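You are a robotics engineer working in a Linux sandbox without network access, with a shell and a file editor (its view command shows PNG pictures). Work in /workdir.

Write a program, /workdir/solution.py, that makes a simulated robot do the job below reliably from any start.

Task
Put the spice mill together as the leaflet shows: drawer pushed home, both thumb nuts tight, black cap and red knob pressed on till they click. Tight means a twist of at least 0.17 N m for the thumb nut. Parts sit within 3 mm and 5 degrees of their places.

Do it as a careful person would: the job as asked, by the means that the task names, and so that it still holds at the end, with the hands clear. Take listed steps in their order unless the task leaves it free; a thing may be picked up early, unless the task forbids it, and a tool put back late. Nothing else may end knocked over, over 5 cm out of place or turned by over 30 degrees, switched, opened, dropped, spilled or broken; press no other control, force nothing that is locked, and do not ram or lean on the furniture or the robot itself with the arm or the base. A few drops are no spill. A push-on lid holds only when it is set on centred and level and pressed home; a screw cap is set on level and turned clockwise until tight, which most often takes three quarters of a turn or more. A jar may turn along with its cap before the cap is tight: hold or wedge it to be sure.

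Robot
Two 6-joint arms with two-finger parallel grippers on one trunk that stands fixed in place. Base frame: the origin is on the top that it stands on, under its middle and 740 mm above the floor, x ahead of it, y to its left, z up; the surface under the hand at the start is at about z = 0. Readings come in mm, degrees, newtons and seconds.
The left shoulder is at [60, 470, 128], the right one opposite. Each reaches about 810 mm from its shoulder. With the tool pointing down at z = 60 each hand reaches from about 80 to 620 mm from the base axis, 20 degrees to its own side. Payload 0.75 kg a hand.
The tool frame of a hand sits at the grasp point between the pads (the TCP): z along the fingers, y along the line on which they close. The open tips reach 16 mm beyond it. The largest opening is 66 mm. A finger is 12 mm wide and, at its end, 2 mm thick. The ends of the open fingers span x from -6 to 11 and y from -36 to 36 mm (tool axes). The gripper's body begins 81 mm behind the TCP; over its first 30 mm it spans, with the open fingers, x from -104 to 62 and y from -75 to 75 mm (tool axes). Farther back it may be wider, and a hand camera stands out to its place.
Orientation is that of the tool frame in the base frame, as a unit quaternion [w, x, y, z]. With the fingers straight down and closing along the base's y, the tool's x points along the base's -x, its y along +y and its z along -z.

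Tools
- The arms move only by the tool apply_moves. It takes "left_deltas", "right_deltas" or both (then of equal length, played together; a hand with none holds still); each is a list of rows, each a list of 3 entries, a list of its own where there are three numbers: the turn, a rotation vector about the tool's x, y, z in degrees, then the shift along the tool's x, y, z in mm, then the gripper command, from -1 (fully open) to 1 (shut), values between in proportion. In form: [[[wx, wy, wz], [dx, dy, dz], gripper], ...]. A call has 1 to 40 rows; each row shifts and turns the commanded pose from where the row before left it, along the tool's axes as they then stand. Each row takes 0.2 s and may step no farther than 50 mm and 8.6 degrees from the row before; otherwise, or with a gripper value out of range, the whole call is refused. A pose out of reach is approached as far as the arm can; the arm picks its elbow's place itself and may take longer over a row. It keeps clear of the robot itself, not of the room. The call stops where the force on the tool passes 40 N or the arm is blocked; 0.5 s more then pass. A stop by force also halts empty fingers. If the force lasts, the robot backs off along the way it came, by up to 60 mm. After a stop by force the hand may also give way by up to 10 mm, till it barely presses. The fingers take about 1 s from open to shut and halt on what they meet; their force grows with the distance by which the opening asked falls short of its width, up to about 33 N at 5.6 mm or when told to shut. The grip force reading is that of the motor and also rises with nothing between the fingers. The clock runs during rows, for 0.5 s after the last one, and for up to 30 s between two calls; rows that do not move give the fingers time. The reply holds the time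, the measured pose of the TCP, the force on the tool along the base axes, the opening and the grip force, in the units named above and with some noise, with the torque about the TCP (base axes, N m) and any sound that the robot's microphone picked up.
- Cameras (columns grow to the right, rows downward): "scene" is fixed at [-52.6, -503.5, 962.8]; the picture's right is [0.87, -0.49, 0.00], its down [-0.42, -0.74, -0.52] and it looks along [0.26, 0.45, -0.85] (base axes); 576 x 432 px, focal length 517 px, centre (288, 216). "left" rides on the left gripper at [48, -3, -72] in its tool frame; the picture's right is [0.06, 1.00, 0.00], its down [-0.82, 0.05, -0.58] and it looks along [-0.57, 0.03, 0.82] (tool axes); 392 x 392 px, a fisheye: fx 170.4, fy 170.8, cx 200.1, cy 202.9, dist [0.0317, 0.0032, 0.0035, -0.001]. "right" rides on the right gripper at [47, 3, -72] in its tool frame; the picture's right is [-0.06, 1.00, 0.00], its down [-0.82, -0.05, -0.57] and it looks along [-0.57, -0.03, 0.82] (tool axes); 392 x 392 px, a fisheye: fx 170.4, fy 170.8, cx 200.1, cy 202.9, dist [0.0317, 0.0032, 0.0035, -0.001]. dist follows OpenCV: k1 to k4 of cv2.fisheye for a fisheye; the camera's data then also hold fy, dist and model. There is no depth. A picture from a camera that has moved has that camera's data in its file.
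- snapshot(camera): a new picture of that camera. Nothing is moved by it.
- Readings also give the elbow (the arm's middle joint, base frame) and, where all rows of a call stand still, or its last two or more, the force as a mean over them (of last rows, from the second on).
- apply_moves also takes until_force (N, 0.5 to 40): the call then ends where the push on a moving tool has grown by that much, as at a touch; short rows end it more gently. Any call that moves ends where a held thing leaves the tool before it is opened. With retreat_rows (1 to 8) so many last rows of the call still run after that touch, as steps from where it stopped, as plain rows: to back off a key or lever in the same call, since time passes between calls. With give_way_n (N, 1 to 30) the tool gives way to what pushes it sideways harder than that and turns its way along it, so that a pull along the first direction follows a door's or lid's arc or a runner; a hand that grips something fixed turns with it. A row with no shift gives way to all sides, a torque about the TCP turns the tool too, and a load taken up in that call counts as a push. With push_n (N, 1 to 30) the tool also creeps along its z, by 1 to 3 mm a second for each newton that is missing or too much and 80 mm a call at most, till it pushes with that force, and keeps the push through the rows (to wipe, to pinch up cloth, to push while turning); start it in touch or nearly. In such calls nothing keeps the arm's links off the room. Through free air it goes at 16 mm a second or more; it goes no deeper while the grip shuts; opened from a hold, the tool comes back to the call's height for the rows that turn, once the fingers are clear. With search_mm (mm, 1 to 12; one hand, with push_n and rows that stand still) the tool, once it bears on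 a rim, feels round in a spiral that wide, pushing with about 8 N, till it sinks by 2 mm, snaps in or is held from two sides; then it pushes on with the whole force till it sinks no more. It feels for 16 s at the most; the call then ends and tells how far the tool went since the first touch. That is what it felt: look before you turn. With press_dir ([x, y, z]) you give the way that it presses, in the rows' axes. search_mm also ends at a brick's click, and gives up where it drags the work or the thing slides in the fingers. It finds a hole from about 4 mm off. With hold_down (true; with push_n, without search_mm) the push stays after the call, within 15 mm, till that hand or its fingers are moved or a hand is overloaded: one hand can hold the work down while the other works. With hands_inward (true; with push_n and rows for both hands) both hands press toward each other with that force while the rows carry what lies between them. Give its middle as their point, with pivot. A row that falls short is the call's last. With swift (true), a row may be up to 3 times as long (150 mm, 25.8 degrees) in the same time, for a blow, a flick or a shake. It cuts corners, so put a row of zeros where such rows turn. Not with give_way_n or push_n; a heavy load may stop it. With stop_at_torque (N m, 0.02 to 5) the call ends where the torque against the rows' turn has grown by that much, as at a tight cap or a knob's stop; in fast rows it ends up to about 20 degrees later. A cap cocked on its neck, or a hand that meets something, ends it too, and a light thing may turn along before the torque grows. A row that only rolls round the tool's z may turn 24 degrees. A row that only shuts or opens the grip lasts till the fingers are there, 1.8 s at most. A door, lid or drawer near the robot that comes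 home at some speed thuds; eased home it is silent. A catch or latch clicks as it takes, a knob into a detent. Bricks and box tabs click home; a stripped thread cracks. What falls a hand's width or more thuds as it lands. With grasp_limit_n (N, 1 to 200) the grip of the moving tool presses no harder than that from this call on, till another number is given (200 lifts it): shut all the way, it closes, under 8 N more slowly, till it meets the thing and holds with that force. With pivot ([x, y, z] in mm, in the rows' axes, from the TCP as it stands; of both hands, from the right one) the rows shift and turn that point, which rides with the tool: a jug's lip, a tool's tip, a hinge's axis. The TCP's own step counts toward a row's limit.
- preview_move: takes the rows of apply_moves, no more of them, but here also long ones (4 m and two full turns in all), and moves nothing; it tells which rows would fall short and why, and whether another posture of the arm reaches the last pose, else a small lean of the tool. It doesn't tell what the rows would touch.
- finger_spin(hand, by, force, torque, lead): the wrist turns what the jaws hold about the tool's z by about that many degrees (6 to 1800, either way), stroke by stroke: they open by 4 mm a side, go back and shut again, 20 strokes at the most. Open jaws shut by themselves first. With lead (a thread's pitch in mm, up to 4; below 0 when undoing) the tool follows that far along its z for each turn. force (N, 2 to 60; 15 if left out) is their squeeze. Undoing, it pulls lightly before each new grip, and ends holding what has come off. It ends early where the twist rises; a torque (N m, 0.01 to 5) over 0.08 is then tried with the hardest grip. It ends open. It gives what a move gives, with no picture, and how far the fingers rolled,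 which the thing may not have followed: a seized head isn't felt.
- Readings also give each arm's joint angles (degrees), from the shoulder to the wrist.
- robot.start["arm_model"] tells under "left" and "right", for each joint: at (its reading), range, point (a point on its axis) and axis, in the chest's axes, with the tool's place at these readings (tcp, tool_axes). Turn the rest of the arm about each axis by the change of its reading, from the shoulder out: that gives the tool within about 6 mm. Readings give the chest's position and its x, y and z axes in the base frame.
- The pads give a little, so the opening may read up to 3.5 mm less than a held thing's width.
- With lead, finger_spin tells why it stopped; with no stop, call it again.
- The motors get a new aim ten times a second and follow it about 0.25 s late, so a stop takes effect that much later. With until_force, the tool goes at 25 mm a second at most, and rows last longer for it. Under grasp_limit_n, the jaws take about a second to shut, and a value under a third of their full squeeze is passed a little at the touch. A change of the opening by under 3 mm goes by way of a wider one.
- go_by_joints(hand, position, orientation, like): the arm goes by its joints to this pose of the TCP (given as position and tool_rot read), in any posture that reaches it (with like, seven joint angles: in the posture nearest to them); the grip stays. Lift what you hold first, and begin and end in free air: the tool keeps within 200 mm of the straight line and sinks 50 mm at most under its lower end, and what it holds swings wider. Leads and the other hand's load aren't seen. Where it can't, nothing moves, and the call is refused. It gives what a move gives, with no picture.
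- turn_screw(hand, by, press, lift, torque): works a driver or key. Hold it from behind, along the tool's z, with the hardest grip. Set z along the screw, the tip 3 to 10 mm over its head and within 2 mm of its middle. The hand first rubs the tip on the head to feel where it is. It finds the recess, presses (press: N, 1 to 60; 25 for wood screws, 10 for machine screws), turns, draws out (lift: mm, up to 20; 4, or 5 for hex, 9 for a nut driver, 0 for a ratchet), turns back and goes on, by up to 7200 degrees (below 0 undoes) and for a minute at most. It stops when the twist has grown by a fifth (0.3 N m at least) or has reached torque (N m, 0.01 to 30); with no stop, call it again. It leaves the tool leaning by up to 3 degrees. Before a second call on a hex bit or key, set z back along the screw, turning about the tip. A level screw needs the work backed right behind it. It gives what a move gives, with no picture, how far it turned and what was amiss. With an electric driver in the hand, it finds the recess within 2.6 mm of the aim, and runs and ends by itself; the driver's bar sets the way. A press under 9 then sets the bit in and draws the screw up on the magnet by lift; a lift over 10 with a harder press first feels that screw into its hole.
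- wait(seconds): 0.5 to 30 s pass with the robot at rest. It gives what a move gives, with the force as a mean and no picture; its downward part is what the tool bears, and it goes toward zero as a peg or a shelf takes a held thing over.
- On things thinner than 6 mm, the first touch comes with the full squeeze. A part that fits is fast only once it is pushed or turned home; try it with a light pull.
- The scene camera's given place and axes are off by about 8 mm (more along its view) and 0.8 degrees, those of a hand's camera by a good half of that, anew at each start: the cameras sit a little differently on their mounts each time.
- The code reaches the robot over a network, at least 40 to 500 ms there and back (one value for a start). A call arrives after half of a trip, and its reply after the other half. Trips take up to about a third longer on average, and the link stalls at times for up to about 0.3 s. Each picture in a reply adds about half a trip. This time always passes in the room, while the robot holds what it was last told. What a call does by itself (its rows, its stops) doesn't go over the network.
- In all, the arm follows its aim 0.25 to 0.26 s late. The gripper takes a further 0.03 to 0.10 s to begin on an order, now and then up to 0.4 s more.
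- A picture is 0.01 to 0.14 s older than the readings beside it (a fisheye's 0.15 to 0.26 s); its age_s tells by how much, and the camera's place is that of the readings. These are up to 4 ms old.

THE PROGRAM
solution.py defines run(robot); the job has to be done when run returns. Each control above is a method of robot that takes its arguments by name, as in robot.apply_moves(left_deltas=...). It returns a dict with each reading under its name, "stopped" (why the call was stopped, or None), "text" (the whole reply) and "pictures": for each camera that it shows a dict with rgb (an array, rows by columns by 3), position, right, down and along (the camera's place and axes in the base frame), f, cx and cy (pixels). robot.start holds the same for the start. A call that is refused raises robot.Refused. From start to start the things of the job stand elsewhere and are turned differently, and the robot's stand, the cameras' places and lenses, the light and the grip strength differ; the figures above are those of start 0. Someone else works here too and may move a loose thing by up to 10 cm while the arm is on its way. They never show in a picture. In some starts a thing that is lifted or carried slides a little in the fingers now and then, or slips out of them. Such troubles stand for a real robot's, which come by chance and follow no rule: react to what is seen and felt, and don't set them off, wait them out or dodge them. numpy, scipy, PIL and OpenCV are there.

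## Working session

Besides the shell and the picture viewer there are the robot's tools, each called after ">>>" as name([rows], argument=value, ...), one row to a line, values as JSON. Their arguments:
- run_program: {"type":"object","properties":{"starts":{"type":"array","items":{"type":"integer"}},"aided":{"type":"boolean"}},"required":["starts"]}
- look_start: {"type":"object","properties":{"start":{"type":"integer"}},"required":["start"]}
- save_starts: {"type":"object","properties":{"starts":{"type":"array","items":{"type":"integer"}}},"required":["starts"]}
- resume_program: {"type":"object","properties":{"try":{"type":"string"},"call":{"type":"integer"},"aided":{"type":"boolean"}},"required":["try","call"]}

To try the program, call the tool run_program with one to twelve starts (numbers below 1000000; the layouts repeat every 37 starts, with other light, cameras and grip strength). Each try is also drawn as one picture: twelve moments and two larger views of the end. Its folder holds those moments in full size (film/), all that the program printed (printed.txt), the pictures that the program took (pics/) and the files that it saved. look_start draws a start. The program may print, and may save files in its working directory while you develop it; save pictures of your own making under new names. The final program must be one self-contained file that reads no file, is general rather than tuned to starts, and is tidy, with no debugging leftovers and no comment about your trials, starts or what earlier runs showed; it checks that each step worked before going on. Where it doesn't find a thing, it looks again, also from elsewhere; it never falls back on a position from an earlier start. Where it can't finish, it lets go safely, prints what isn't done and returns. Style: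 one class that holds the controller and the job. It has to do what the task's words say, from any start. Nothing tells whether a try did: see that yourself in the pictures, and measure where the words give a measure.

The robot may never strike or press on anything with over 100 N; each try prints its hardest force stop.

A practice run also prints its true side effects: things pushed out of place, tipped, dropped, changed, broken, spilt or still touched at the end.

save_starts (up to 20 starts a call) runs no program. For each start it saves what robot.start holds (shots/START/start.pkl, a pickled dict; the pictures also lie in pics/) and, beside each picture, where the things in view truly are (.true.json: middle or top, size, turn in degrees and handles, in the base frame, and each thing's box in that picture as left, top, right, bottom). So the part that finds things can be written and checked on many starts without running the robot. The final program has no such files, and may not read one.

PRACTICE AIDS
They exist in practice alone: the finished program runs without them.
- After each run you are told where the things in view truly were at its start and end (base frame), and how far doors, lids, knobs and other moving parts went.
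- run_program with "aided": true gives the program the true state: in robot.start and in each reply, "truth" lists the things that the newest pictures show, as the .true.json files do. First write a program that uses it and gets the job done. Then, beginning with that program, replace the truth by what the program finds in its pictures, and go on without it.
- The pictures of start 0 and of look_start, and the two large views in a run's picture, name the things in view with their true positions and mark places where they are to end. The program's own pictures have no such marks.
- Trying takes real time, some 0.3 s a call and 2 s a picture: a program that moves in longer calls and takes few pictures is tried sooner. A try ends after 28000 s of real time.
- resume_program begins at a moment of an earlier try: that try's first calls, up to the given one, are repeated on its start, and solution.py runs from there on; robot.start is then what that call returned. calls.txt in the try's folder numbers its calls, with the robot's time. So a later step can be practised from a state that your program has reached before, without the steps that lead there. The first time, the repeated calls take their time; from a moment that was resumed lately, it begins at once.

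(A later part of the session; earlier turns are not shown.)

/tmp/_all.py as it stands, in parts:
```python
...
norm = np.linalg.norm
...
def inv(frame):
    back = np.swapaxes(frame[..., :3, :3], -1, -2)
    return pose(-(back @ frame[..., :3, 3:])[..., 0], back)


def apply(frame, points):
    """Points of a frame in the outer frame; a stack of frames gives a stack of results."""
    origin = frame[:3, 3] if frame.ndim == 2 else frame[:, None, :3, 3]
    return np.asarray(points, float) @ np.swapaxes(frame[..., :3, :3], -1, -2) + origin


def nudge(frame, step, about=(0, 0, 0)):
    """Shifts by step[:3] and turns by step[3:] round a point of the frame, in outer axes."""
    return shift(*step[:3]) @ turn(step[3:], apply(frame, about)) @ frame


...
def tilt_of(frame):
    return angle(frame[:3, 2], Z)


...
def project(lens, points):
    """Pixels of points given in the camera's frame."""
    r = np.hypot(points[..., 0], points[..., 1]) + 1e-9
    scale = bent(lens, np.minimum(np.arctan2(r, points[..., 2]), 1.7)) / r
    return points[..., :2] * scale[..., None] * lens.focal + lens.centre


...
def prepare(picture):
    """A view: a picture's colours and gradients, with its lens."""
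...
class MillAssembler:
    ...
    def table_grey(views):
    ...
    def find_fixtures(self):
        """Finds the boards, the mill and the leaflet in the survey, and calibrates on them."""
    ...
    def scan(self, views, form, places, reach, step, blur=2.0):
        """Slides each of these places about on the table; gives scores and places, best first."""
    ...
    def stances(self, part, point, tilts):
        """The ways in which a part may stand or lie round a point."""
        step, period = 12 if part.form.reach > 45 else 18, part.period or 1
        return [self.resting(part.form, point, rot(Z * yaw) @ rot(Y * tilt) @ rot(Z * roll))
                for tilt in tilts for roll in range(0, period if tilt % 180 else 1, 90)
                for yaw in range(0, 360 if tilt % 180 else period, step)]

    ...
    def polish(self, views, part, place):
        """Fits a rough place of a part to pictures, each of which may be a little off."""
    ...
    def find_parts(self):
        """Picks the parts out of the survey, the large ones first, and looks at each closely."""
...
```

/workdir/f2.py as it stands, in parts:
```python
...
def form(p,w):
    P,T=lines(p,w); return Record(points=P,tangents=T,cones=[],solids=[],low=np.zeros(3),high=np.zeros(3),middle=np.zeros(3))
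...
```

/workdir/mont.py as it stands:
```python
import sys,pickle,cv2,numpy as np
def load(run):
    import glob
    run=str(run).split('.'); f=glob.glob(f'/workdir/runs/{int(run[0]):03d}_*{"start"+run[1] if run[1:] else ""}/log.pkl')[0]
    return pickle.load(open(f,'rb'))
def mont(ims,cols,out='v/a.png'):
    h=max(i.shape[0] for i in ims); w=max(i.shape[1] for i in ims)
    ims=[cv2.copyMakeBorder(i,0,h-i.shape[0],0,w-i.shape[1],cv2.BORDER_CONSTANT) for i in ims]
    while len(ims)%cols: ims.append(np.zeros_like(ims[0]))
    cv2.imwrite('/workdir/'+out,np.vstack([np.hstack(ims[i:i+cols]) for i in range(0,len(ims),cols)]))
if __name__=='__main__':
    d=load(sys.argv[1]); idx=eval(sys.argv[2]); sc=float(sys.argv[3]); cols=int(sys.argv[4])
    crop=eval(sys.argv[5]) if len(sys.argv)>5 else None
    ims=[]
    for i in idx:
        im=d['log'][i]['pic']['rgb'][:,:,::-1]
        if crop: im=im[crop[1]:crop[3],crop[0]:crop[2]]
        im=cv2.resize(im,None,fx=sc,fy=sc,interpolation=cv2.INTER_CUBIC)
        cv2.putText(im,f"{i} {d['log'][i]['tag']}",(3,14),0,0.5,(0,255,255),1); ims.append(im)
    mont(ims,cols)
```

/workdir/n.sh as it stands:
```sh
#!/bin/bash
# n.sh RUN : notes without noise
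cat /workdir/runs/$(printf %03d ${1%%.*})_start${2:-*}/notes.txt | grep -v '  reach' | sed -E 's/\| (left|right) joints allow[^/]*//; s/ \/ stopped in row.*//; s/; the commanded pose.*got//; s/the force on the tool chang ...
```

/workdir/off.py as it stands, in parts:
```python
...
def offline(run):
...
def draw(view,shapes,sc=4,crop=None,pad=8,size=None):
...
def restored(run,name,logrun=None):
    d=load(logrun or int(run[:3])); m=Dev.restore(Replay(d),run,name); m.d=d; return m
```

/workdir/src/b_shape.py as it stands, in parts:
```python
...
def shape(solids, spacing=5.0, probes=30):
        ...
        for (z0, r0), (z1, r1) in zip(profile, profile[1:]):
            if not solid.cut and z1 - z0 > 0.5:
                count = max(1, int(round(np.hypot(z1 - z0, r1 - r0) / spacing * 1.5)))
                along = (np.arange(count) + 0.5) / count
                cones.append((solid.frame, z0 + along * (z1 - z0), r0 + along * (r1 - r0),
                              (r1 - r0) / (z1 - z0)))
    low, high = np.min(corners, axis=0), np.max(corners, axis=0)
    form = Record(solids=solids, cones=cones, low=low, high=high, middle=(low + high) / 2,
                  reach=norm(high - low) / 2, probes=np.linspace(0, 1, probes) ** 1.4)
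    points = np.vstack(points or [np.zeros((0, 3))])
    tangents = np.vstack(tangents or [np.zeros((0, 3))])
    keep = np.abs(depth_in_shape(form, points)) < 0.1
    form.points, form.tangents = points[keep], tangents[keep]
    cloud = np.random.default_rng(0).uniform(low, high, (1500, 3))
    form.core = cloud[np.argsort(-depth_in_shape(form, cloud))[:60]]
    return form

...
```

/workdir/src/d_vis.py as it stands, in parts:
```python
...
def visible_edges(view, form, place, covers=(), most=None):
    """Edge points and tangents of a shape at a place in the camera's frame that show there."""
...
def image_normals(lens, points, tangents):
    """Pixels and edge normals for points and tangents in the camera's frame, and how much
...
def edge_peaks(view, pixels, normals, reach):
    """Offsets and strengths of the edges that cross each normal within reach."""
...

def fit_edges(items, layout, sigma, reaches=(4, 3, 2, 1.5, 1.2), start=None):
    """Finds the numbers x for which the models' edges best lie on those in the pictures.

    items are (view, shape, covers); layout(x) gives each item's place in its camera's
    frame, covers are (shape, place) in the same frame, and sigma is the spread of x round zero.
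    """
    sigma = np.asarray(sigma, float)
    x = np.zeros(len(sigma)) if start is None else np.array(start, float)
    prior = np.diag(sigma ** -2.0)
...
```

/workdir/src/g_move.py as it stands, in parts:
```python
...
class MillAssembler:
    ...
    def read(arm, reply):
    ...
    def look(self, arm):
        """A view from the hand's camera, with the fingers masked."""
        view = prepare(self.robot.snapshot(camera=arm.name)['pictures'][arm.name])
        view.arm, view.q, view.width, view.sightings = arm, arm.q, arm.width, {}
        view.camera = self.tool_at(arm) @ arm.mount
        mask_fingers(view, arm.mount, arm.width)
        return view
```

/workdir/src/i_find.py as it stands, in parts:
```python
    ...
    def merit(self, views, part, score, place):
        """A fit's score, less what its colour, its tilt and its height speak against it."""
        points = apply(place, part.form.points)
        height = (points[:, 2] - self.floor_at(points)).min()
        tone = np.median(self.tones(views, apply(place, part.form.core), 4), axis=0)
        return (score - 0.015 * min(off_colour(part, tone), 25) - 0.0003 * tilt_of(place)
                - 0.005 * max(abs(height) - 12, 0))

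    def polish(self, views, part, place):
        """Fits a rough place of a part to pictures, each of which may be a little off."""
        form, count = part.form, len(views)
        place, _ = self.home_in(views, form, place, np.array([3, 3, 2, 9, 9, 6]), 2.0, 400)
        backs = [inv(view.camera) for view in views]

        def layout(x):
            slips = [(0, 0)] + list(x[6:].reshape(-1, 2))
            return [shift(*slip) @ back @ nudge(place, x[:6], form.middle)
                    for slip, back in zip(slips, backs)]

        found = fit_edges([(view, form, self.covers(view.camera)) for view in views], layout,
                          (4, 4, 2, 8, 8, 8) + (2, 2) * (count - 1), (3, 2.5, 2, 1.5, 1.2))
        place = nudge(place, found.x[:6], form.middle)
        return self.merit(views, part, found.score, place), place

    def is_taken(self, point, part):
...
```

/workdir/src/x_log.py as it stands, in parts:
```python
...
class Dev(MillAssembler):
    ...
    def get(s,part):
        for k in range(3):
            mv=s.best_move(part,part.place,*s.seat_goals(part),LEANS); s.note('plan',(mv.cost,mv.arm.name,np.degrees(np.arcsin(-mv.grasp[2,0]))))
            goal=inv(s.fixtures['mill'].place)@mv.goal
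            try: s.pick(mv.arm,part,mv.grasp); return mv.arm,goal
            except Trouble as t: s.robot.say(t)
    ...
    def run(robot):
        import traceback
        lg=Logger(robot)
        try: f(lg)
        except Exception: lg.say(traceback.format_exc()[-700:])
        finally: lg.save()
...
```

```bash
cd /workdir
for s in 2 5 10 14 13 19 23 25; do echo "== $s"; ./n.sh 20 $s | sed -E 's/^[0-9]+ //; s/ [0-9]+s / /; s/@\[[^]]*\]//; s/ +/ /g; s/first/1/; s/second/2/; s/\. / /g; s/\.\]/]/' | awk '{printf "%s; ", $0} END {print ""}'; done
```

```text
== 2
p18 ring burr 1 0.41 t30.8 err[ 6 0 -4] T31 y0; p19 ring burr 2 0.37 t31.2 err[ 6 0 -3] T31 y0; p20 bridge 1 0.57 t4.0 err[ 6 1 -0] T0 y0; p21 hopper 1 0.34 t0.2 err[ 6 2 -2] T0; p22 drawer 1 0.51 t17.2 err[ 7 -2 3] T16 y0; p23 drawer 2 0.45 t17.5 err[ 7 -2 4] T16 y1; p24 spindle 1 0.21 t0.3 err[ 6 2 -3] T0 y-12; p25 spindle 2 0.28 t0.7 err[ 5 2 -2] T0 y-1; p26 crank 1 0.20 t4.0 err[ 7 -1 3] T0 y1; p27 crank 2 0.32 t2.1 err[ 7 -1 2] T0 y1; p28 black cap 1 0.41 t4.1 err[ 7 0 -2] T0; p29 red knob 1 0.44 t83.2 err[ 7 -0 -0] T82; p30 red knob 2 0.47 t82.7 err[ 7 -0 -0] T82; p31 thumb nut 1 0.46 t24.0 err[11 0 2] T0; p32 thumb nut 2 0.47 t1.7 err[10 -0 0] T0; p33 thumb nut 1 0.59 t20.9 err[ 8 1 -2] T0; p34 thumb nut 2 0.57 t1.3 err[11 -0 -0] T0; p35 spacer 1 0.50 t21.9 err[12 2 1] T0; p36 spacer 2 0.44 t0.3 err[11 -1 1] T0; CHECKPOINT 0 81; 
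== 5
p18 hopper 1 0.42 t24.2 err[ 9 3 -0] T24; p19 hopper 2 0.45 t24.4 err[ 9 2 -1] T24; p20 ring burr 1 0.44 t1.9 err[10 -0 -0] T0 y-0; p21 bridge 1 0.61 t4.4 err[10 1 0] T0 y-0; p22 spindle 1 0.21 t1.2 err[10 0 -0] T0 y-0; p23 spindle 2 0.23 t0.8 err[10 0 -2] T0 y2; p24 drawer 1 0.44 t0.7 err[10 -1 1] T0 y-0; p25 crank 1 0.33 t14.8 err[ 6 -5 3] T0 y-5; p26 crank 2 0.28 t3.4 err[ 8 -5 3] T0 y-1; p27 spacer 1 0.60 t19.9 err[ 8 -7 -0] T0; p28 spacer 2 0.40 t178.6 err[ 8 -4 -0] T0; p29 black cap 1 0.35 t6.3 err[ 9 -4 -1] T0; p30 thumb nut 1 0.20 t11.2 err[15 -3 -6] T90; p31 thumb nut 2 0.19 t31.2 err[14 -3 -2] T90; p32 thumb nut 1 0.56 t21.9 err[ 8 -3 1] T0; p33 thumb nut 2 0.52 t1.5 err[10 -4 1] T0; p34 red knob 1 0.38 t0.4 err[10 -5 -0] T0; CHECKPOINT 0 77; 
== 10
p18 bridge 1 0.56 t13.7 err[3 1 0] T0 y0; p19 bridge 2 0.59 t2.5 err[ 4 1 -1] T0 y-0; p20 ring burr 1 0.29 t30.7 err[ 4 0 -0] T30 y-8; p21 ring burr 2 0.32 t30.2 err[ 4 0 -0] T30 y1; p22 spindle 1 0.19 t1.1 err[ 4 -0 -4] T0 y16; p23 spindle 2 0.30 t0.4 err[ 4 -0 -2] T0 y10; p24 hopper 1 0.38 t1.1 err[ 3 -1 -0] T0; p25 drawer 1 0.42 t27.3 err[ 2 -1 1] T27 y-0; p26 drawer 2 0.37 t27.1 err[ 2 -1 1] T27 y-0; p27 black cap 1 0.54 t2.2 err[ 0 2 -5] T0; p28 thumb nut 1 0.24 t49.2 err[ 0 7 -3] T90; p29 thumb nut 2 0.26 t19.0 err[-0 5 -3] T90; p30 thumb nut 1 0.40 t25.8 err[ 1 -2 1] T0; p31 thumb nut 2 0.48 t0.7 err[ 1 -0 -1] T0; p32 red knob 1 0.47 t0.4 err[1 2 1] T0; p33 spacer 1 0.53 t23.3 err[ 5 3 -2] T0; p34 spacer 2 0.51 t1.4 err[ 3 -1 1] T0; p35 crank 1 0.29 t11.7 err[ 4 -1 2] T0 y-2; p36 crank 2 0.25 t3.1 err[ 4 -1 2] T0 y-1; CHECKPOINT 0 81; 
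== 14
p18 bridge 1 0.65 t0.8 err[-6 5 0] T0 y0; p19 ring burr 1 0.33 t1.0 err[-4 4 -1] T0 y-1; p20 drawer 1 0.50 t9.4 err[-6 4 3] T10 y-0; p21 drawer 2 0.46 t10.2 err[-6 4 3] T10 y-0; p22 spindle 1 0.21 t0.8 err[-5 3 -1] T0 y2; p23 spindle 2 0.26 t0.3 err[-5 3 -2] T0 y-3; p24 hopper 1 0.37 t0.3 err[-6 3 2] T0; p25 crank 1 0.25 t9.3 err[-6 6 9] T0 y-3; p26 crank 2 0.33 t1.7 err[-5 4 3] T0 y-0; p27 red knob 1 0.30 t0.6 err[-4 1 -0] T0; p28 red knob 2 0.47 t0.4 err[-4 1 -1] T0; p29 black cap 1 0.40 t5.1 err[-2 2 -2] T0; p30 thumb nut 1 0.31 t16.3 err[3 2 0] T64; p31 thumb nut 2 0.23 t13.7 err[-1 2 -3] T64; p32 thumb nut 1 0.56 t20.6 err[-0 1 -0] T0; p33 thumb nut 2 0.57 t1.1 err[-2 0 0] T0; p34 spacer 1 0.58 t19.7 err[-4 2 -1] T0; p35 spacer 2 0.58 t0.3 err[-1 1 1] T0; CHECKPOINT 0 79; 
== 13
p18 drawer 1 0.40 t18.0 err[0 2 2] T18 y0; p19 drawer 2 0.39 t18.2 err[0 2 2] T18 y-0; p20 bridge 1 0.59 t4.1 err[ 3 1 -0] T0 y0; p21 hopper 1 0.43 t77.6 err[0 1 2] T78; p22 hopper 2 0.42 t77.7 err[0 1 2] T78; p23 spindle 1 0.19 t1.2 err[ 2 2 -1] T0 y4; p24 spindle 2 0.24 t0.7 err[ 1 1 -2] T0 y0; p25 ring burr 1 0.47 t11.3 err[ 1 1 -0] T15 y2; p26 ring burr 2 0.42 t13.4 err[ 1 0 -0] T15 y1; p27 spacer 1 0.61 t21.0 err[ 5 1 -2] T0; p28 spacer 2 0.40 t19.8 err[-0 -0 -0] T0; p29 thumb nut 1 0.63 t21.1 err[-0 0 -3] T0; p30 thumb nut 2 0.52 t1.0 err[ 3 -0 -1] T0; p31 crank 1 0.39 t52.0 err[112 219 0] T11 y-164; p32 crank 2 0.33 t52.2 err[112 230 0] T11 y16; p33 red knob 1 0.29 t0.3 err[ 1 1 -0] T0; p34 red knob 2 0.40 t0.2 err[ 1 1 -0] T0; p35 black cap 1 0.36 t24.7 err[ 5 -2 6] T0; p36 black cap 2 0.36 t7.8 err[ 5 -0 -2] T0; p37 thumb nut 1 0.51 t23.0 err[ 5 -4 0] T0; p38 thumb nut 2 0.57 t1.4 err[ 5 -2 -0] T0; CHECKPOINT 0 85; 
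== 19
p18 hopper 1 0.36 t23.8 err[2 2 0] T23; p19 hopper 2 0.33 t23.4 err[ 2 2 -0] T23; p20 bridge 1 0.54 t7.4 err[2 1 0] T0 y-0; p21 spindle 1 0.17 t1.1 err[ 1 -0 -2] T0 y4; p22 spindle 2 0.23 t0.6 err[ 1 -0 -2] T0 y9; p23 ring burr 1 0.37 t2.8 err[-0 0 2] T0 y-0; p24 drawer 1 0.40 t11.5 err[ 1 -1 3] T12 y0; p25 drawer 2 0.41 t12.6 err[ 2 -0 1] T12 y-0; p26 thumb nut 1 0.45 t21.9 err[-3 1 -5] T0; p27 thumb nut 2 0.49 t0.4 err[ 1 -0 -1] T0; p28 red knob 1 0.41 t0.5 err[ 1 1 -2] T0; p29 black cap 1 0.34 t8.8 err[ 1 -1 0] T0; p30 black cap 2 0.36 t2.8 err[ 2 -0 -3] T0; p31 crank 1 0.22 t2.1 err[-0 1 4] T0 y-0; p32 crank 2 0.21 t4.5 err[0 1 2] T0 y-0; p33 spacer 1 0.58 t20.3 err[2 2 1] T0; p34 spacer 2 0.52 t0.5 err[ 2 -1 1] T0; p35 thumb nut 1 0.42 t22.7 err[ 1 -3 -4] T180; p36 thumb nut 2 0.41 t5.6 err[ 2 -1 -5] T180; CHECKPOINT 0 81; 
== 23
p18 hopper 1 0.33 t0.4 err[5 2 0] T0; p19 bridge 1 0.57 t0.2 err[ 4 2 -0] T0 y0; p20 drawer 1 0.45 t13.5 err[3 1 2] T12 y0; p21 drawer 2 0.37 t12.8 err[3 1 2] T12 y0; p22 ring burr 1 0.31 t11.3 err[3 1 0] T0 y0; p23 ring burr 2 0.30 t0.6 err[ 3 1 -3] T0 y1; p24 spindle 1 0.16 t1.0 err[ 5 1 -3] T0 y-1; p25 spindle 2 0.26 t0.4 err[ 5 1 -3] T0 y-14; p26 crank 1 0.18 t7.7 err[ 4 -2 0] T0 y-1; p27 crank 2 0.27 t7.9 err[ 4 -2 -0] T0 y-3; p28 thumb nut 1 0.56 t23.8 err[ 2 0 -3] T0; p29 thumb nut 2 0.54 t1.6 err[ 6 0 -1] T0; p30 thumb nut 1 0.48 t25.9 err[ 6 -1 0] T0; p31 thumb nut 2 0.54 t1.6 err[ 5 -1 -2] T0; p32 red knob 1 0.42 t6.6 err[ 8 -1 0] T0; p33 spacer 1 0.52 t93.0 err[ 8 -3 3] T90; p34 spacer 2 0.50 t92.7 err[ 8 -2 2] T90; p35 black cap 1 0.34 t12.1 err[ 6 -0 0] T0; p36 black cap 2 0.47 t4.7 err[ 7 -2 -4] T0; CHECKPOINT 0 81; 
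== 25
p18 ring burr 1 0.45 t15.8 err[-2 4 -2] T15 y2; p19 ring burr 2 0.42 t14.9 err[-1 4 -2] T15 y2; p20 bridge 1 0.46 t5.4 err[-1 3 -0] T0 y-1; p21 hopper 1 0.29 t0.5 err[-1 4 0] T0; p22 hopper 2 0.35 t0.5 err[-1 3 -1] T0; p23 spindle 1 0.12 t1.8 err[-3 3 10] T0 y22; p24 spindle 2 0.24 t1.4 err[-0 3 2] T0 y27; p25 drawer 1 0.47 t24.7 err[-1 2 2] T25 y0; p26 drawer 2 0.45 t24.6 err[-1 2 1] T25 y-0; p27 crank 1 0.18 t8.0 err[-4 1 6] T0 y-3; p28 crank 2 0.29 t2.7 err[-3 2 2] T0 y-1; p29 thumb nut 1 0.46 t22.0 err[-2 0 -1] T0; p30 thumb nut 2 0.47 t4.2 err[-3 2 -0] T0; p31 thumb nut 1 0.33 t54.9 err[-1 3 1] T54; p32 thumb nut 2 0.36 t53.3 err[-1 3 1] T54; p33 spacer 1 0.64 t19.4 err[ 0 -0 -1] T0; p34 spacer 2 0.57 t0.0 err[-1 3 -0] T0; p35 red knob 1 0.33 t1.0 err[-1 3 2] T0; p36 black cap 1 0.34 t14.3 err[ 1 -0 2] T0; p37 black cap 2 0.47 t2.7 err[ 1 2 -2] T0; CHECKPOINT 0 83; 
```

```bash
cd /workdir && cat > sh2.py <<'EOF'
"""sh2.py size cols half run.start:idx ... : crops round the part nearest the picture's middle, raw and overlaid"""
from off import *
size,cols,h=map(int,sys.argv[1:4]); ims=[]; C={}
for a in sys.argv[4:]:
    r,i=a.split(':'); d=C.get(r) or load(r); C[r]=d; l=d['log'][int(i)]; v=prepare(l['pic'])
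    sh=[(globals()[k],p) for k,p in l.get('shapes',[]) if p[2,3]>0]
    f,p=min(sh,key=lambda e:norm(project(v.lens,apply(e[1],e[0].middle))-(200,160))); u=np.clip(project(v.lens,apply(p,f.middle)).astype(int),h,391-h)
    for s in ([],[(f,p)]):
        im=draw(v,s,crop=(u[0]-h,u[1]-h,u[0]+h,u[1]+h),size=size); cv2.putText(im,a,(3,14),0,.5,(0,255,255)); ims.append(im)
mont(ims,cols)
EOF
python3 sh2.py 230 6 26 20.5:30 20.5:31 20.10:28 20.10:29 20.14:30 20.14:31 20.19:35 20.19:36 20.19:26 20.19:27 20.25:31 20.25:32 20.13:31 20.13:32 20.13:28
```

```text
(no output)
```

View /workdir/v/a.png

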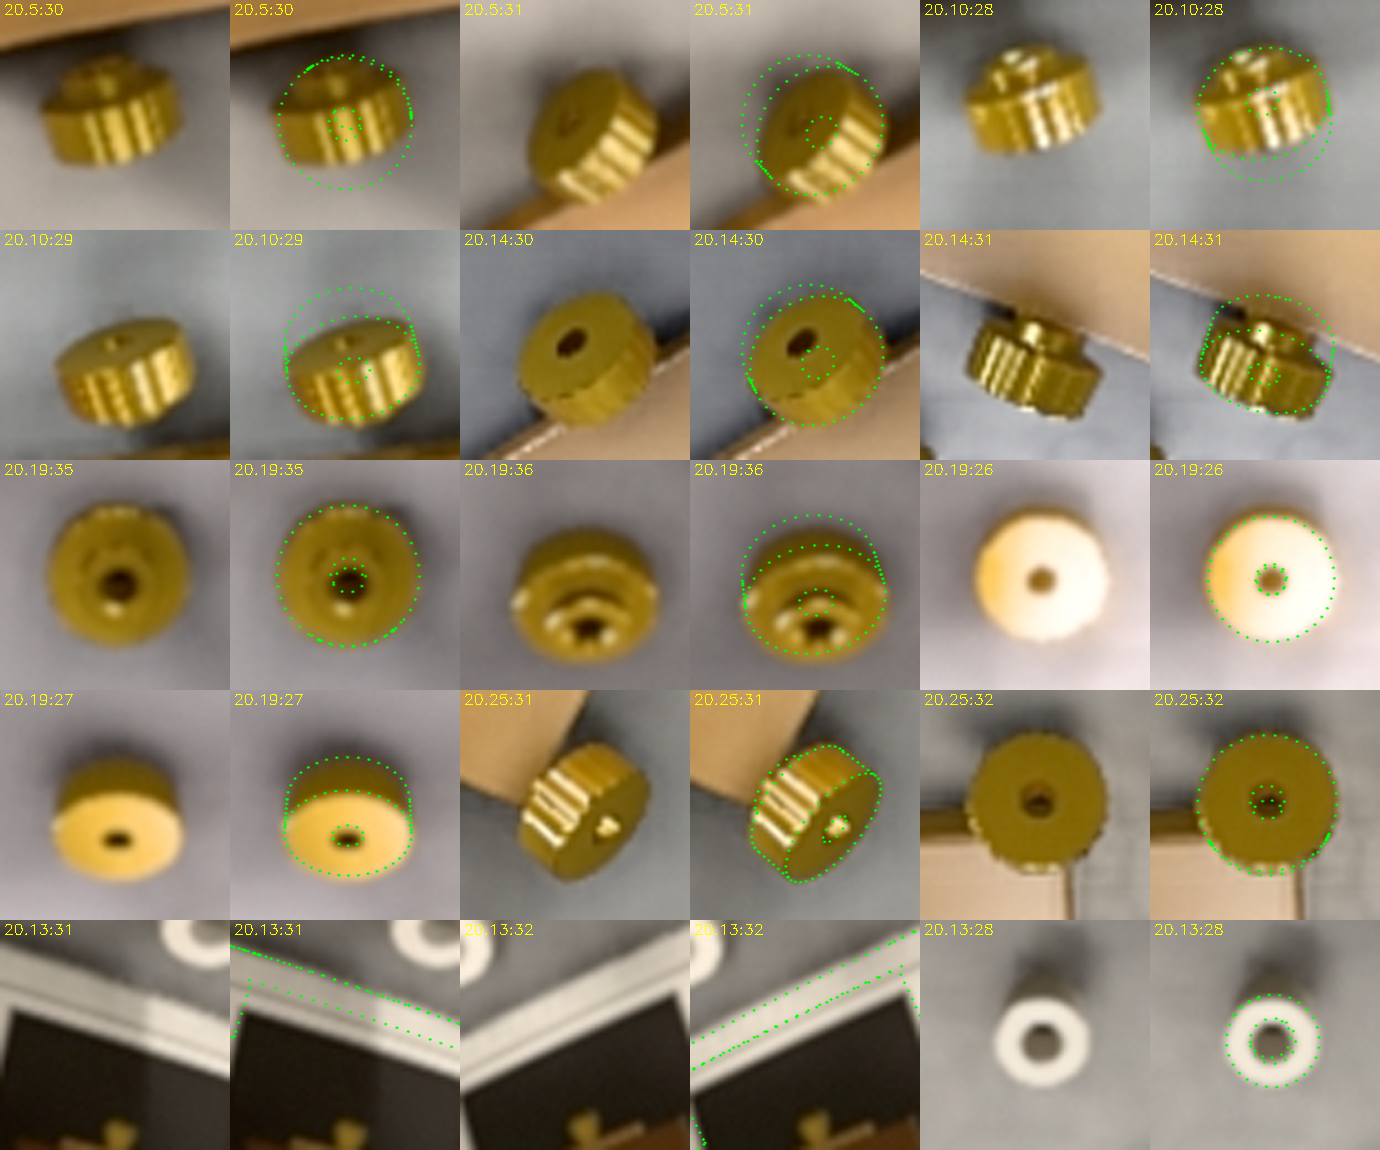

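```bash
cd /workdir && cat >> off.py <<'EOF'
def logged_view(m,i):
    l=m.d['log'][i]; arm=m.arms[l['cam']=='right']; m.read(arm,l['read']); m.robot.l=l; v=m.look(arm); v.l=l; return v
EOF
cat > d7.py <<'EOF'
from off import *
ims=[]
for s,i in ((5,30),(10,28),(14,30),(19,35),(19,26),(25,31),(13,27)):
    m=restored(f'020_start{s}','0',f'20.{s}'); vs=[logged_view(m,i),logged_view(m,i+1)]
    p=min([p for p in m.parts],key=lambda p:norm(project(vs[1].lens,apply(inv(vs[1].camera)@p.place,p.form.middle))-(200,160))); point=apply(p.place,p.form.middle)
    o=f'{s} {p.name}'; res=[]
    for tilt in (0,30,60,90,120,150,180):
        t=time.time(); f=m.scan(vs,p.form,m.stances(p,point,(tilt,)),9,1.5,1.5); t1=time.time(); r=[m.polish(vs,p,pl) for _,pl in f[:2]]; b=max(r,key=lambda e:e[0]); res.append(b)
        o+=f' | {tilt}: {f[0][0]:.2f} -> {b[0]:.2f} t{tilt_of(b[1]):.0f}'
    print(o,'%.2f %.2f'%(t1-t,time.time()-t1)); pl=max(res,key=lambda e:e[0])[1]
    ims+=[draw(v,[(p.form,inv(v.camera)@pl)],size=200) for v in vs]
mont(ims,6)
EOF
python3 d7.py
```

```text
5 thumb nut | 0: 0.31 -> 0.14 t21 | 30: 0.35 -> 0.16 t23 | 60: 0.26 -> 0.18 t35 | 90: 0.31 -> 0.19 t89 | 120: 0.25 -> 0.11 t145 | 150: 0.28 -> 0.10 t153 | 180: 0.23 -> 0.07 t160 0.00 0.02
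10 thumb nut | 0: 0.39 -> 0.25 t19 | 30: 0.37 -> 0.25 t19 | 60: 0.26 -> 0.26 t20 | 90: 0.31 -> 0.26 t90 | 120: 0.26 -> 0.13 t129 | 150: 0.34 -> 0.14 t141 | 180: 0.25 -> 0.18 t161 0.00 0.03
14 thumb nut | 0: 0.38 -> 0.21 t11 | 30: 0.36 -> 0.21 t20 | 60: 0.37 -> 0.35 t63 | 90: 0.23 -> 0.24 t42 | 120: 0.26 -> 0.26 t116 | 150: 0.28 -> 0.12 t157 | 180: 0.24 -> 0.12 t165 0.00 0.02
19 thumb nut | 0: 0.57 -> 0.41 t5 | 30: 0.50 -> 0.41 t6 | 60: 0.39 -> 0.31 t38 | 90: 0.30 -> 0.32 t42 | 120: 0.33 -> 0.20 t137 | 150: 0.46 -> 0.28 t176 | 180: 0.50 -> 0.28 t175 0.00 0.02
19 thumb nut | 0: 0.61 -> 0.49 t0 | 30: 0.47 -> 0.49 t0 | 60: 0.34 -> 0.21 t25 | 90: 0.31 -> 0.18 t52 | 120: 0.34 -> 0.17 t149 | 150: 0.45 -> 0.17 t150 | 180: 0.43 -> 0.25 t180 0.00 0.02
25 thumb nut | 0: 0.40 -> 0.29 t35 | 30: 0.42 -> 0.32 t37 | 60: 0.43 -> 0.36 t54 | 90: 0.27 -> 0.19 t95 | 120: 0.33 -> 0.20 t128 | 150: 0.34 -> 0.18 t144 | 180: 0.26 -> 0.09 t166 0.00 0.02
13 spacer | 0: 0.50 -> 0.43 t3 | 30: 0.47 -> 0.39 t20 | 60: 0.32 -> 0.33 t18 | 90: 0.35 -> 0.17 t79 | 120: 0.32 -> 0.29 t162 | 150: 0.47 -> 0.35 t160 | 180: 0.51 -> 0.34 t161 0.00 0.02
```

View /workdir/v/a.png

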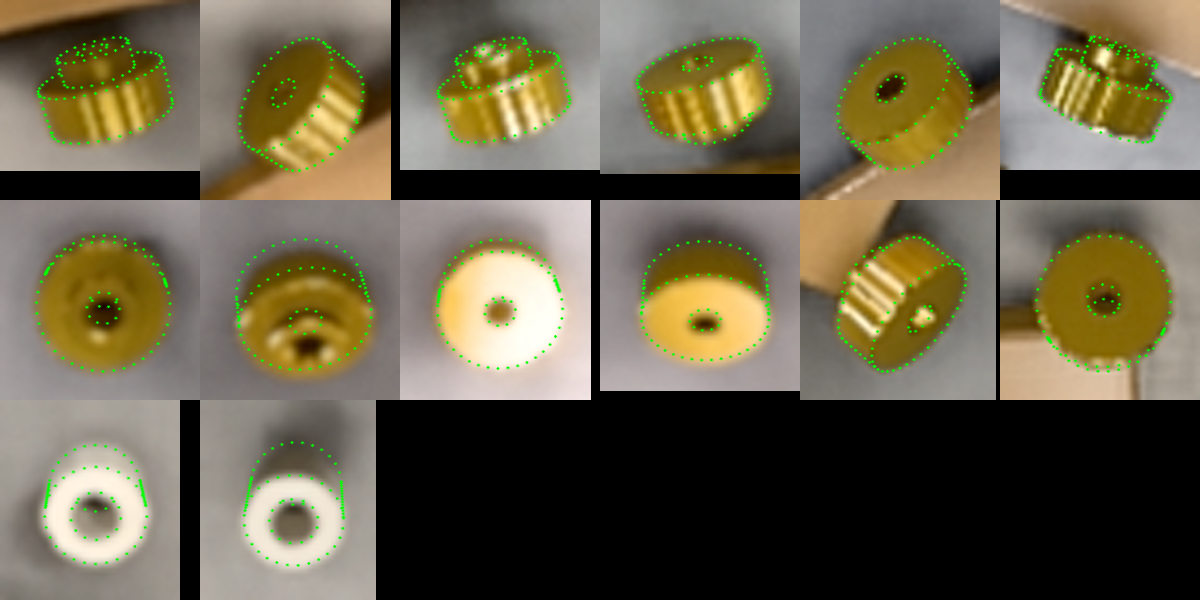

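```bash
cd /workdir && python3 - <<'EOF'
p='src/d_vis.py'; s=open(p).read()
s=s.replace('''def fit_edges(''','''def evidence(view, form, place, covers=()):
    """How much of a shape's outline the picture bears out, by length and in every direction."""
    points, tangents = visible_edges(view, form, place, covers)
    if len(points) < 10:
        return 0.0
    pixels, normals, shown = image_normals(view.lens, apply(place, points),
                                           tangents @ place[:3, :3].T)
    where, strength = edge_peaks(view, pixels, normals, 3)
    support = (strength * np.exp(-0.5 * (where / 0.9) ** 2)).max(1)
    scale = view.lens.focal[0] / norm(apply(place, form.middle))
    step = form.spacing * scale
    apart = pixels[:, None] - pixels
    crowd = np.exp(-0.5 * (((apart * normals).sum(2) / 1.2) ** 2 + (norm(apart, axis=2) / step) ** 2))
    length = 2.5 * step / crowd.sum(1) * np.minimum(1, 2 * shown)
    spread = (normals.T * length) @ normals + 1e-6 * np.eye(2)
    weakest = np.linalg.eigvals(np.linalg.solve(spread, (normals.T * length * support) @ normals))
    return float(length @ (support - 0.12) / (3.2 * scale * (form.high - form.low).sum())
                 + 0.4 * weakest.real.min())


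def fit_edges(''')
open(p,'w').write(s)
p='src/b_shape.py'; s=open(p).read()
s=s.replace("reach=norm(high - low) / 2, probes=","reach=norm(high - low) / 2, spacing=spacing,\n                  probes=")
open(p,'w').write(s)
p='src/i_find.py'; s=open(p).read()
s=s.replace('''        found = fit_edges([(view, form, self.covers(view.camera)) for view in views], layout,
                          (4, 4, 2, 8, 8, 8) + (2, 2) * (count - 1), (3, 2.5, 2, 1.5, 1.2))
        place = nudge(place, found.x[:6], form.middle)
        return self.merit(views, part, found.score, place), place
''','''        items = [(view, form, self.covers(view.camera)) for view in views]
        x = fit_edges(items, layout, (4, 4, 2, 8, 8, 8) + (2, 2) * (count - 1),
                      (2.5, 2, 1.5, 1.2)).x
        score = np.mean([evidence(view, form, seen, covers)
                         for (view, _, covers), seen in zip(items, layout(x))])
        place = nudge(place, x[:6], form.middle)
        return self.merit(views, part, score, place), place
''').replace("np.array([3, 3, 2, 9, 9, 6]), 2.0, 400)","np.array([2, 2, 2, 8, 8, 6]), 1.6, 300)").replace("0.0003 * tilt_of(place)","0.0001 * tilt_of(place)")
open(p,'w').write(s)
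EOF
python3 d7.py
```

```text
5 thumb nut | 0: 0.31 -> 0.11 t23 | 30: 0.35 -> 0.13 t22 | 60: 0.26 -> 0.16 t36 | 90: 0.31 -> 0.23 t89 | 120: 0.25 -> 0.11 t135 | 150: 0.28 -> 0.11 t145 | 180: 0.23 -> 0.01 t163 0.00 0.02
10 thumb nut | 0: 0.39 -> 0.20 t18 | 30: 0.37 -> 0.21 t19 | 60: 0.26 -> 0.15 t43 | 90: 0.31 -> 0.31 t90 | 120: 0.26 -> 0.14 t132 | 150: 0.34 -> 0.13 t159 | 180: 0.25 -> 0.17 t161 0.00 0.03
14 thumb nut | 0: 0.38 -> 0.21 t13 | 30: 0.36 -> 0.19 t20 | 60: 0.37 -> 0.39 t63 | 90: 0.23 -> 0.15 t77 | 120: 0.26 -> 0.27 t117 | 150: 0.28 -> 0.13 t149 | 180: 0.24 -> 0.12 t168 0.00 0.02
19 thumb nut | 0: 0.57 -> 0.41 t5 | 30: 0.50 -> 0.42 t6 | 60: 0.39 -> 0.29 t41 | 90: 0.30 -> 0.24 t58 | 120: 0.33 -> 0.40 t175 | 150: 0.46 -> 0.41 t175 | 180: 0.50 -> 0.40 t175 0.00 0.02
19 thumb nut | 0: 0.61 -> 0.50 t0 | 30: 0.47 -> 0.51 t0 | 60: 0.34 -> 0.26 t25 | 90: 0.31 -> 0.16 t60 | 120: 0.34 -> 0.22 t151 | 150: 0.45 -> 0.23 t151 | 180: 0.43 -> 0.31 t179 0.00 0.02
25 thumb nut | 0: 0.40 -> 0.28 t35 | 30: 0.42 -> 0.27 t37 | 60: 0.43 -> 0.38 t54 | 90: 0.27 -> 0.16 t94 | 120: 0.33 -> 0.26 t128 | 150: 0.34 -> 0.18 t144 | 180: 0.26 -> 0.19 t144 0.00 0.02
13 spacer | 0: 0.50 -> 0.53 t3 | 30: 0.47 -> 0.45 t20 | 60: 0.32 -> 0.31 t35 | 90: 0.35 -> 0.16 t101 | 120: 0.32 -> 0.31 t145 | 150: 0.47 -> 0.44 t160 | 180: 0.51 -> 0.44 t160 0.00 0.02
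```

```bash
cd /workdir && python3 - <<'EOF'
from mont import *
import collections
for s in (2,13):
    d=load(f'20.{s}'); T=collections.defaultdict(list)
    for c in d['calls']: T[c[0]].append(c[3])
    print({k:(len(v),round(sum(v))) for k,v in T.items()})
EOF
ls -la --time-style=full-iso runs/020_start*/log.pkl | awk '{print $7,$9}'; ls -la --time-style=full-iso runs/020_start2/pics | head -5;  cat > prof.py <<'EOF'
from off import *
import cProfile,pstats
m=offline('9.5')
for arm in m.arms: arm.grey=m.table_grey([v for v in m.views if v.arm is arm])
m.locate=lambda *a:None
cProfile.run('m.find_fixtures(); m.find_parts()','/tmp/p'); pstats.Stats('/tmp/p').sort_stats('cumtime').print_stats(22)
EOF
python3 prof.py | cut -c1-130 | tail -28
```

```text
{'apply_moves': (44, 124), 'snapshot': (37, 57)}
{'apply_moves': (46, 137), 'snapshot': (39, 57)}
07:49:36.904276252 runs/020_start10/log.pkl
07:50:00.660277120 runs/020_start13/log.pkl
07:49:18.824275591 runs/020_start14/log.pkl
07:49:50.576276752 runs/020_start19/log.pkl
07:49:40.356276378 runs/020_start2/log.pkl
07:49:53.036276842 runs/020_start23/log.pkl
07:49:41.284276412 runs/020_start25/log.pkl
07:49:38.728276319 runs/020_start5/log.pkl
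total 8100
drwxr-xr-x 2 agent agent   4096 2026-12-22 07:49:40.018486460 +0000 .
drwxr-xr-x 4 agent agent   4096 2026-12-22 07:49:53.160276846 +0000 ..
-rw-r--r-- 1 agent agent    267 1970-01-01 00:00:00.000000000 +0000 000_left.json
-rw-r--r-- 1 agent agent 208746 1970-01-01 00:00:00.000000000 +0000 000_left.png
   Ordered by: cumulative time
   List reduced from 359 to 22 due to restriction <22>

   ncalls  tottime  percall  cumtime  percall filename:lineno(function)
        1    0.000    0.000   39.250   39.250 {built-in method builtins.exec}
        1    0.000    0.000   39.250   39.250 <string>:1(<module>)
        1    0.001    0.001   35.093   35.093 /tmp/_all.py:1262(find_parts)
       11    0.015    0.001   34.898    3.173 /tmp/_all.py:1171(search)
     7984    0.329    0.000   32.533    0.004 /tmp/_all.py:933(support)
    23752    0.408    0.000   31.955    0.001 /tmp/_all.py:361(outline_scores)
      272    0.108    0.000   29.882    0.110 /tmp/_all.py:1048(scan)
    24916    0.265    0.000   13.251    0.001 /tmp/_all.py:327(visible_edges)
    89596    8.154    0.000    9.596    0.000 /tmp/_all.py:277(project)
    25928    1.896    0.000    8.728    0.000 /tmp/_all.py:204(hidden_by)
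   347068    5.966    0.000    6.395    0.000 /tmp/_all.py:54(apply)
    25010    0.244    0.000    6.092    0.000 /tmp/_all.py:128(depth_in_shape)
   107014    3.040    0.000    5.907    0.000 /tmp/_all.py:115(depth_in)
    69118    0.296    0.000    5.002    0.000 /tmp/_all.py:293(sample)
      102    0.006    0.000    4.432    0.043 /tmp/_all.py:1143(polish)
        1    0.002    0.002    4.157    4.157 /tmp/_all.py:1018(find_fixtures)
    23752    1.072    0.000    4.069    0.000 /tmp/_all.py:354(edge_support)
    24916    1.338    0.000    4.065    0.000 /tmp/_all.py:189(edges_seen_from)
    69118    3.815    0.000    3.815    0.000 {remap}
      166    0.057    0.000    2.942    0.018 /tmp/_all.py:942(home_in)
      156    0.313    0.002    2.679    0.017 /tmp/_all.py:406(fit_edges)
       84    0.003    0.000    1.864    0.022 /tmp/_all.py:961(sight)
```

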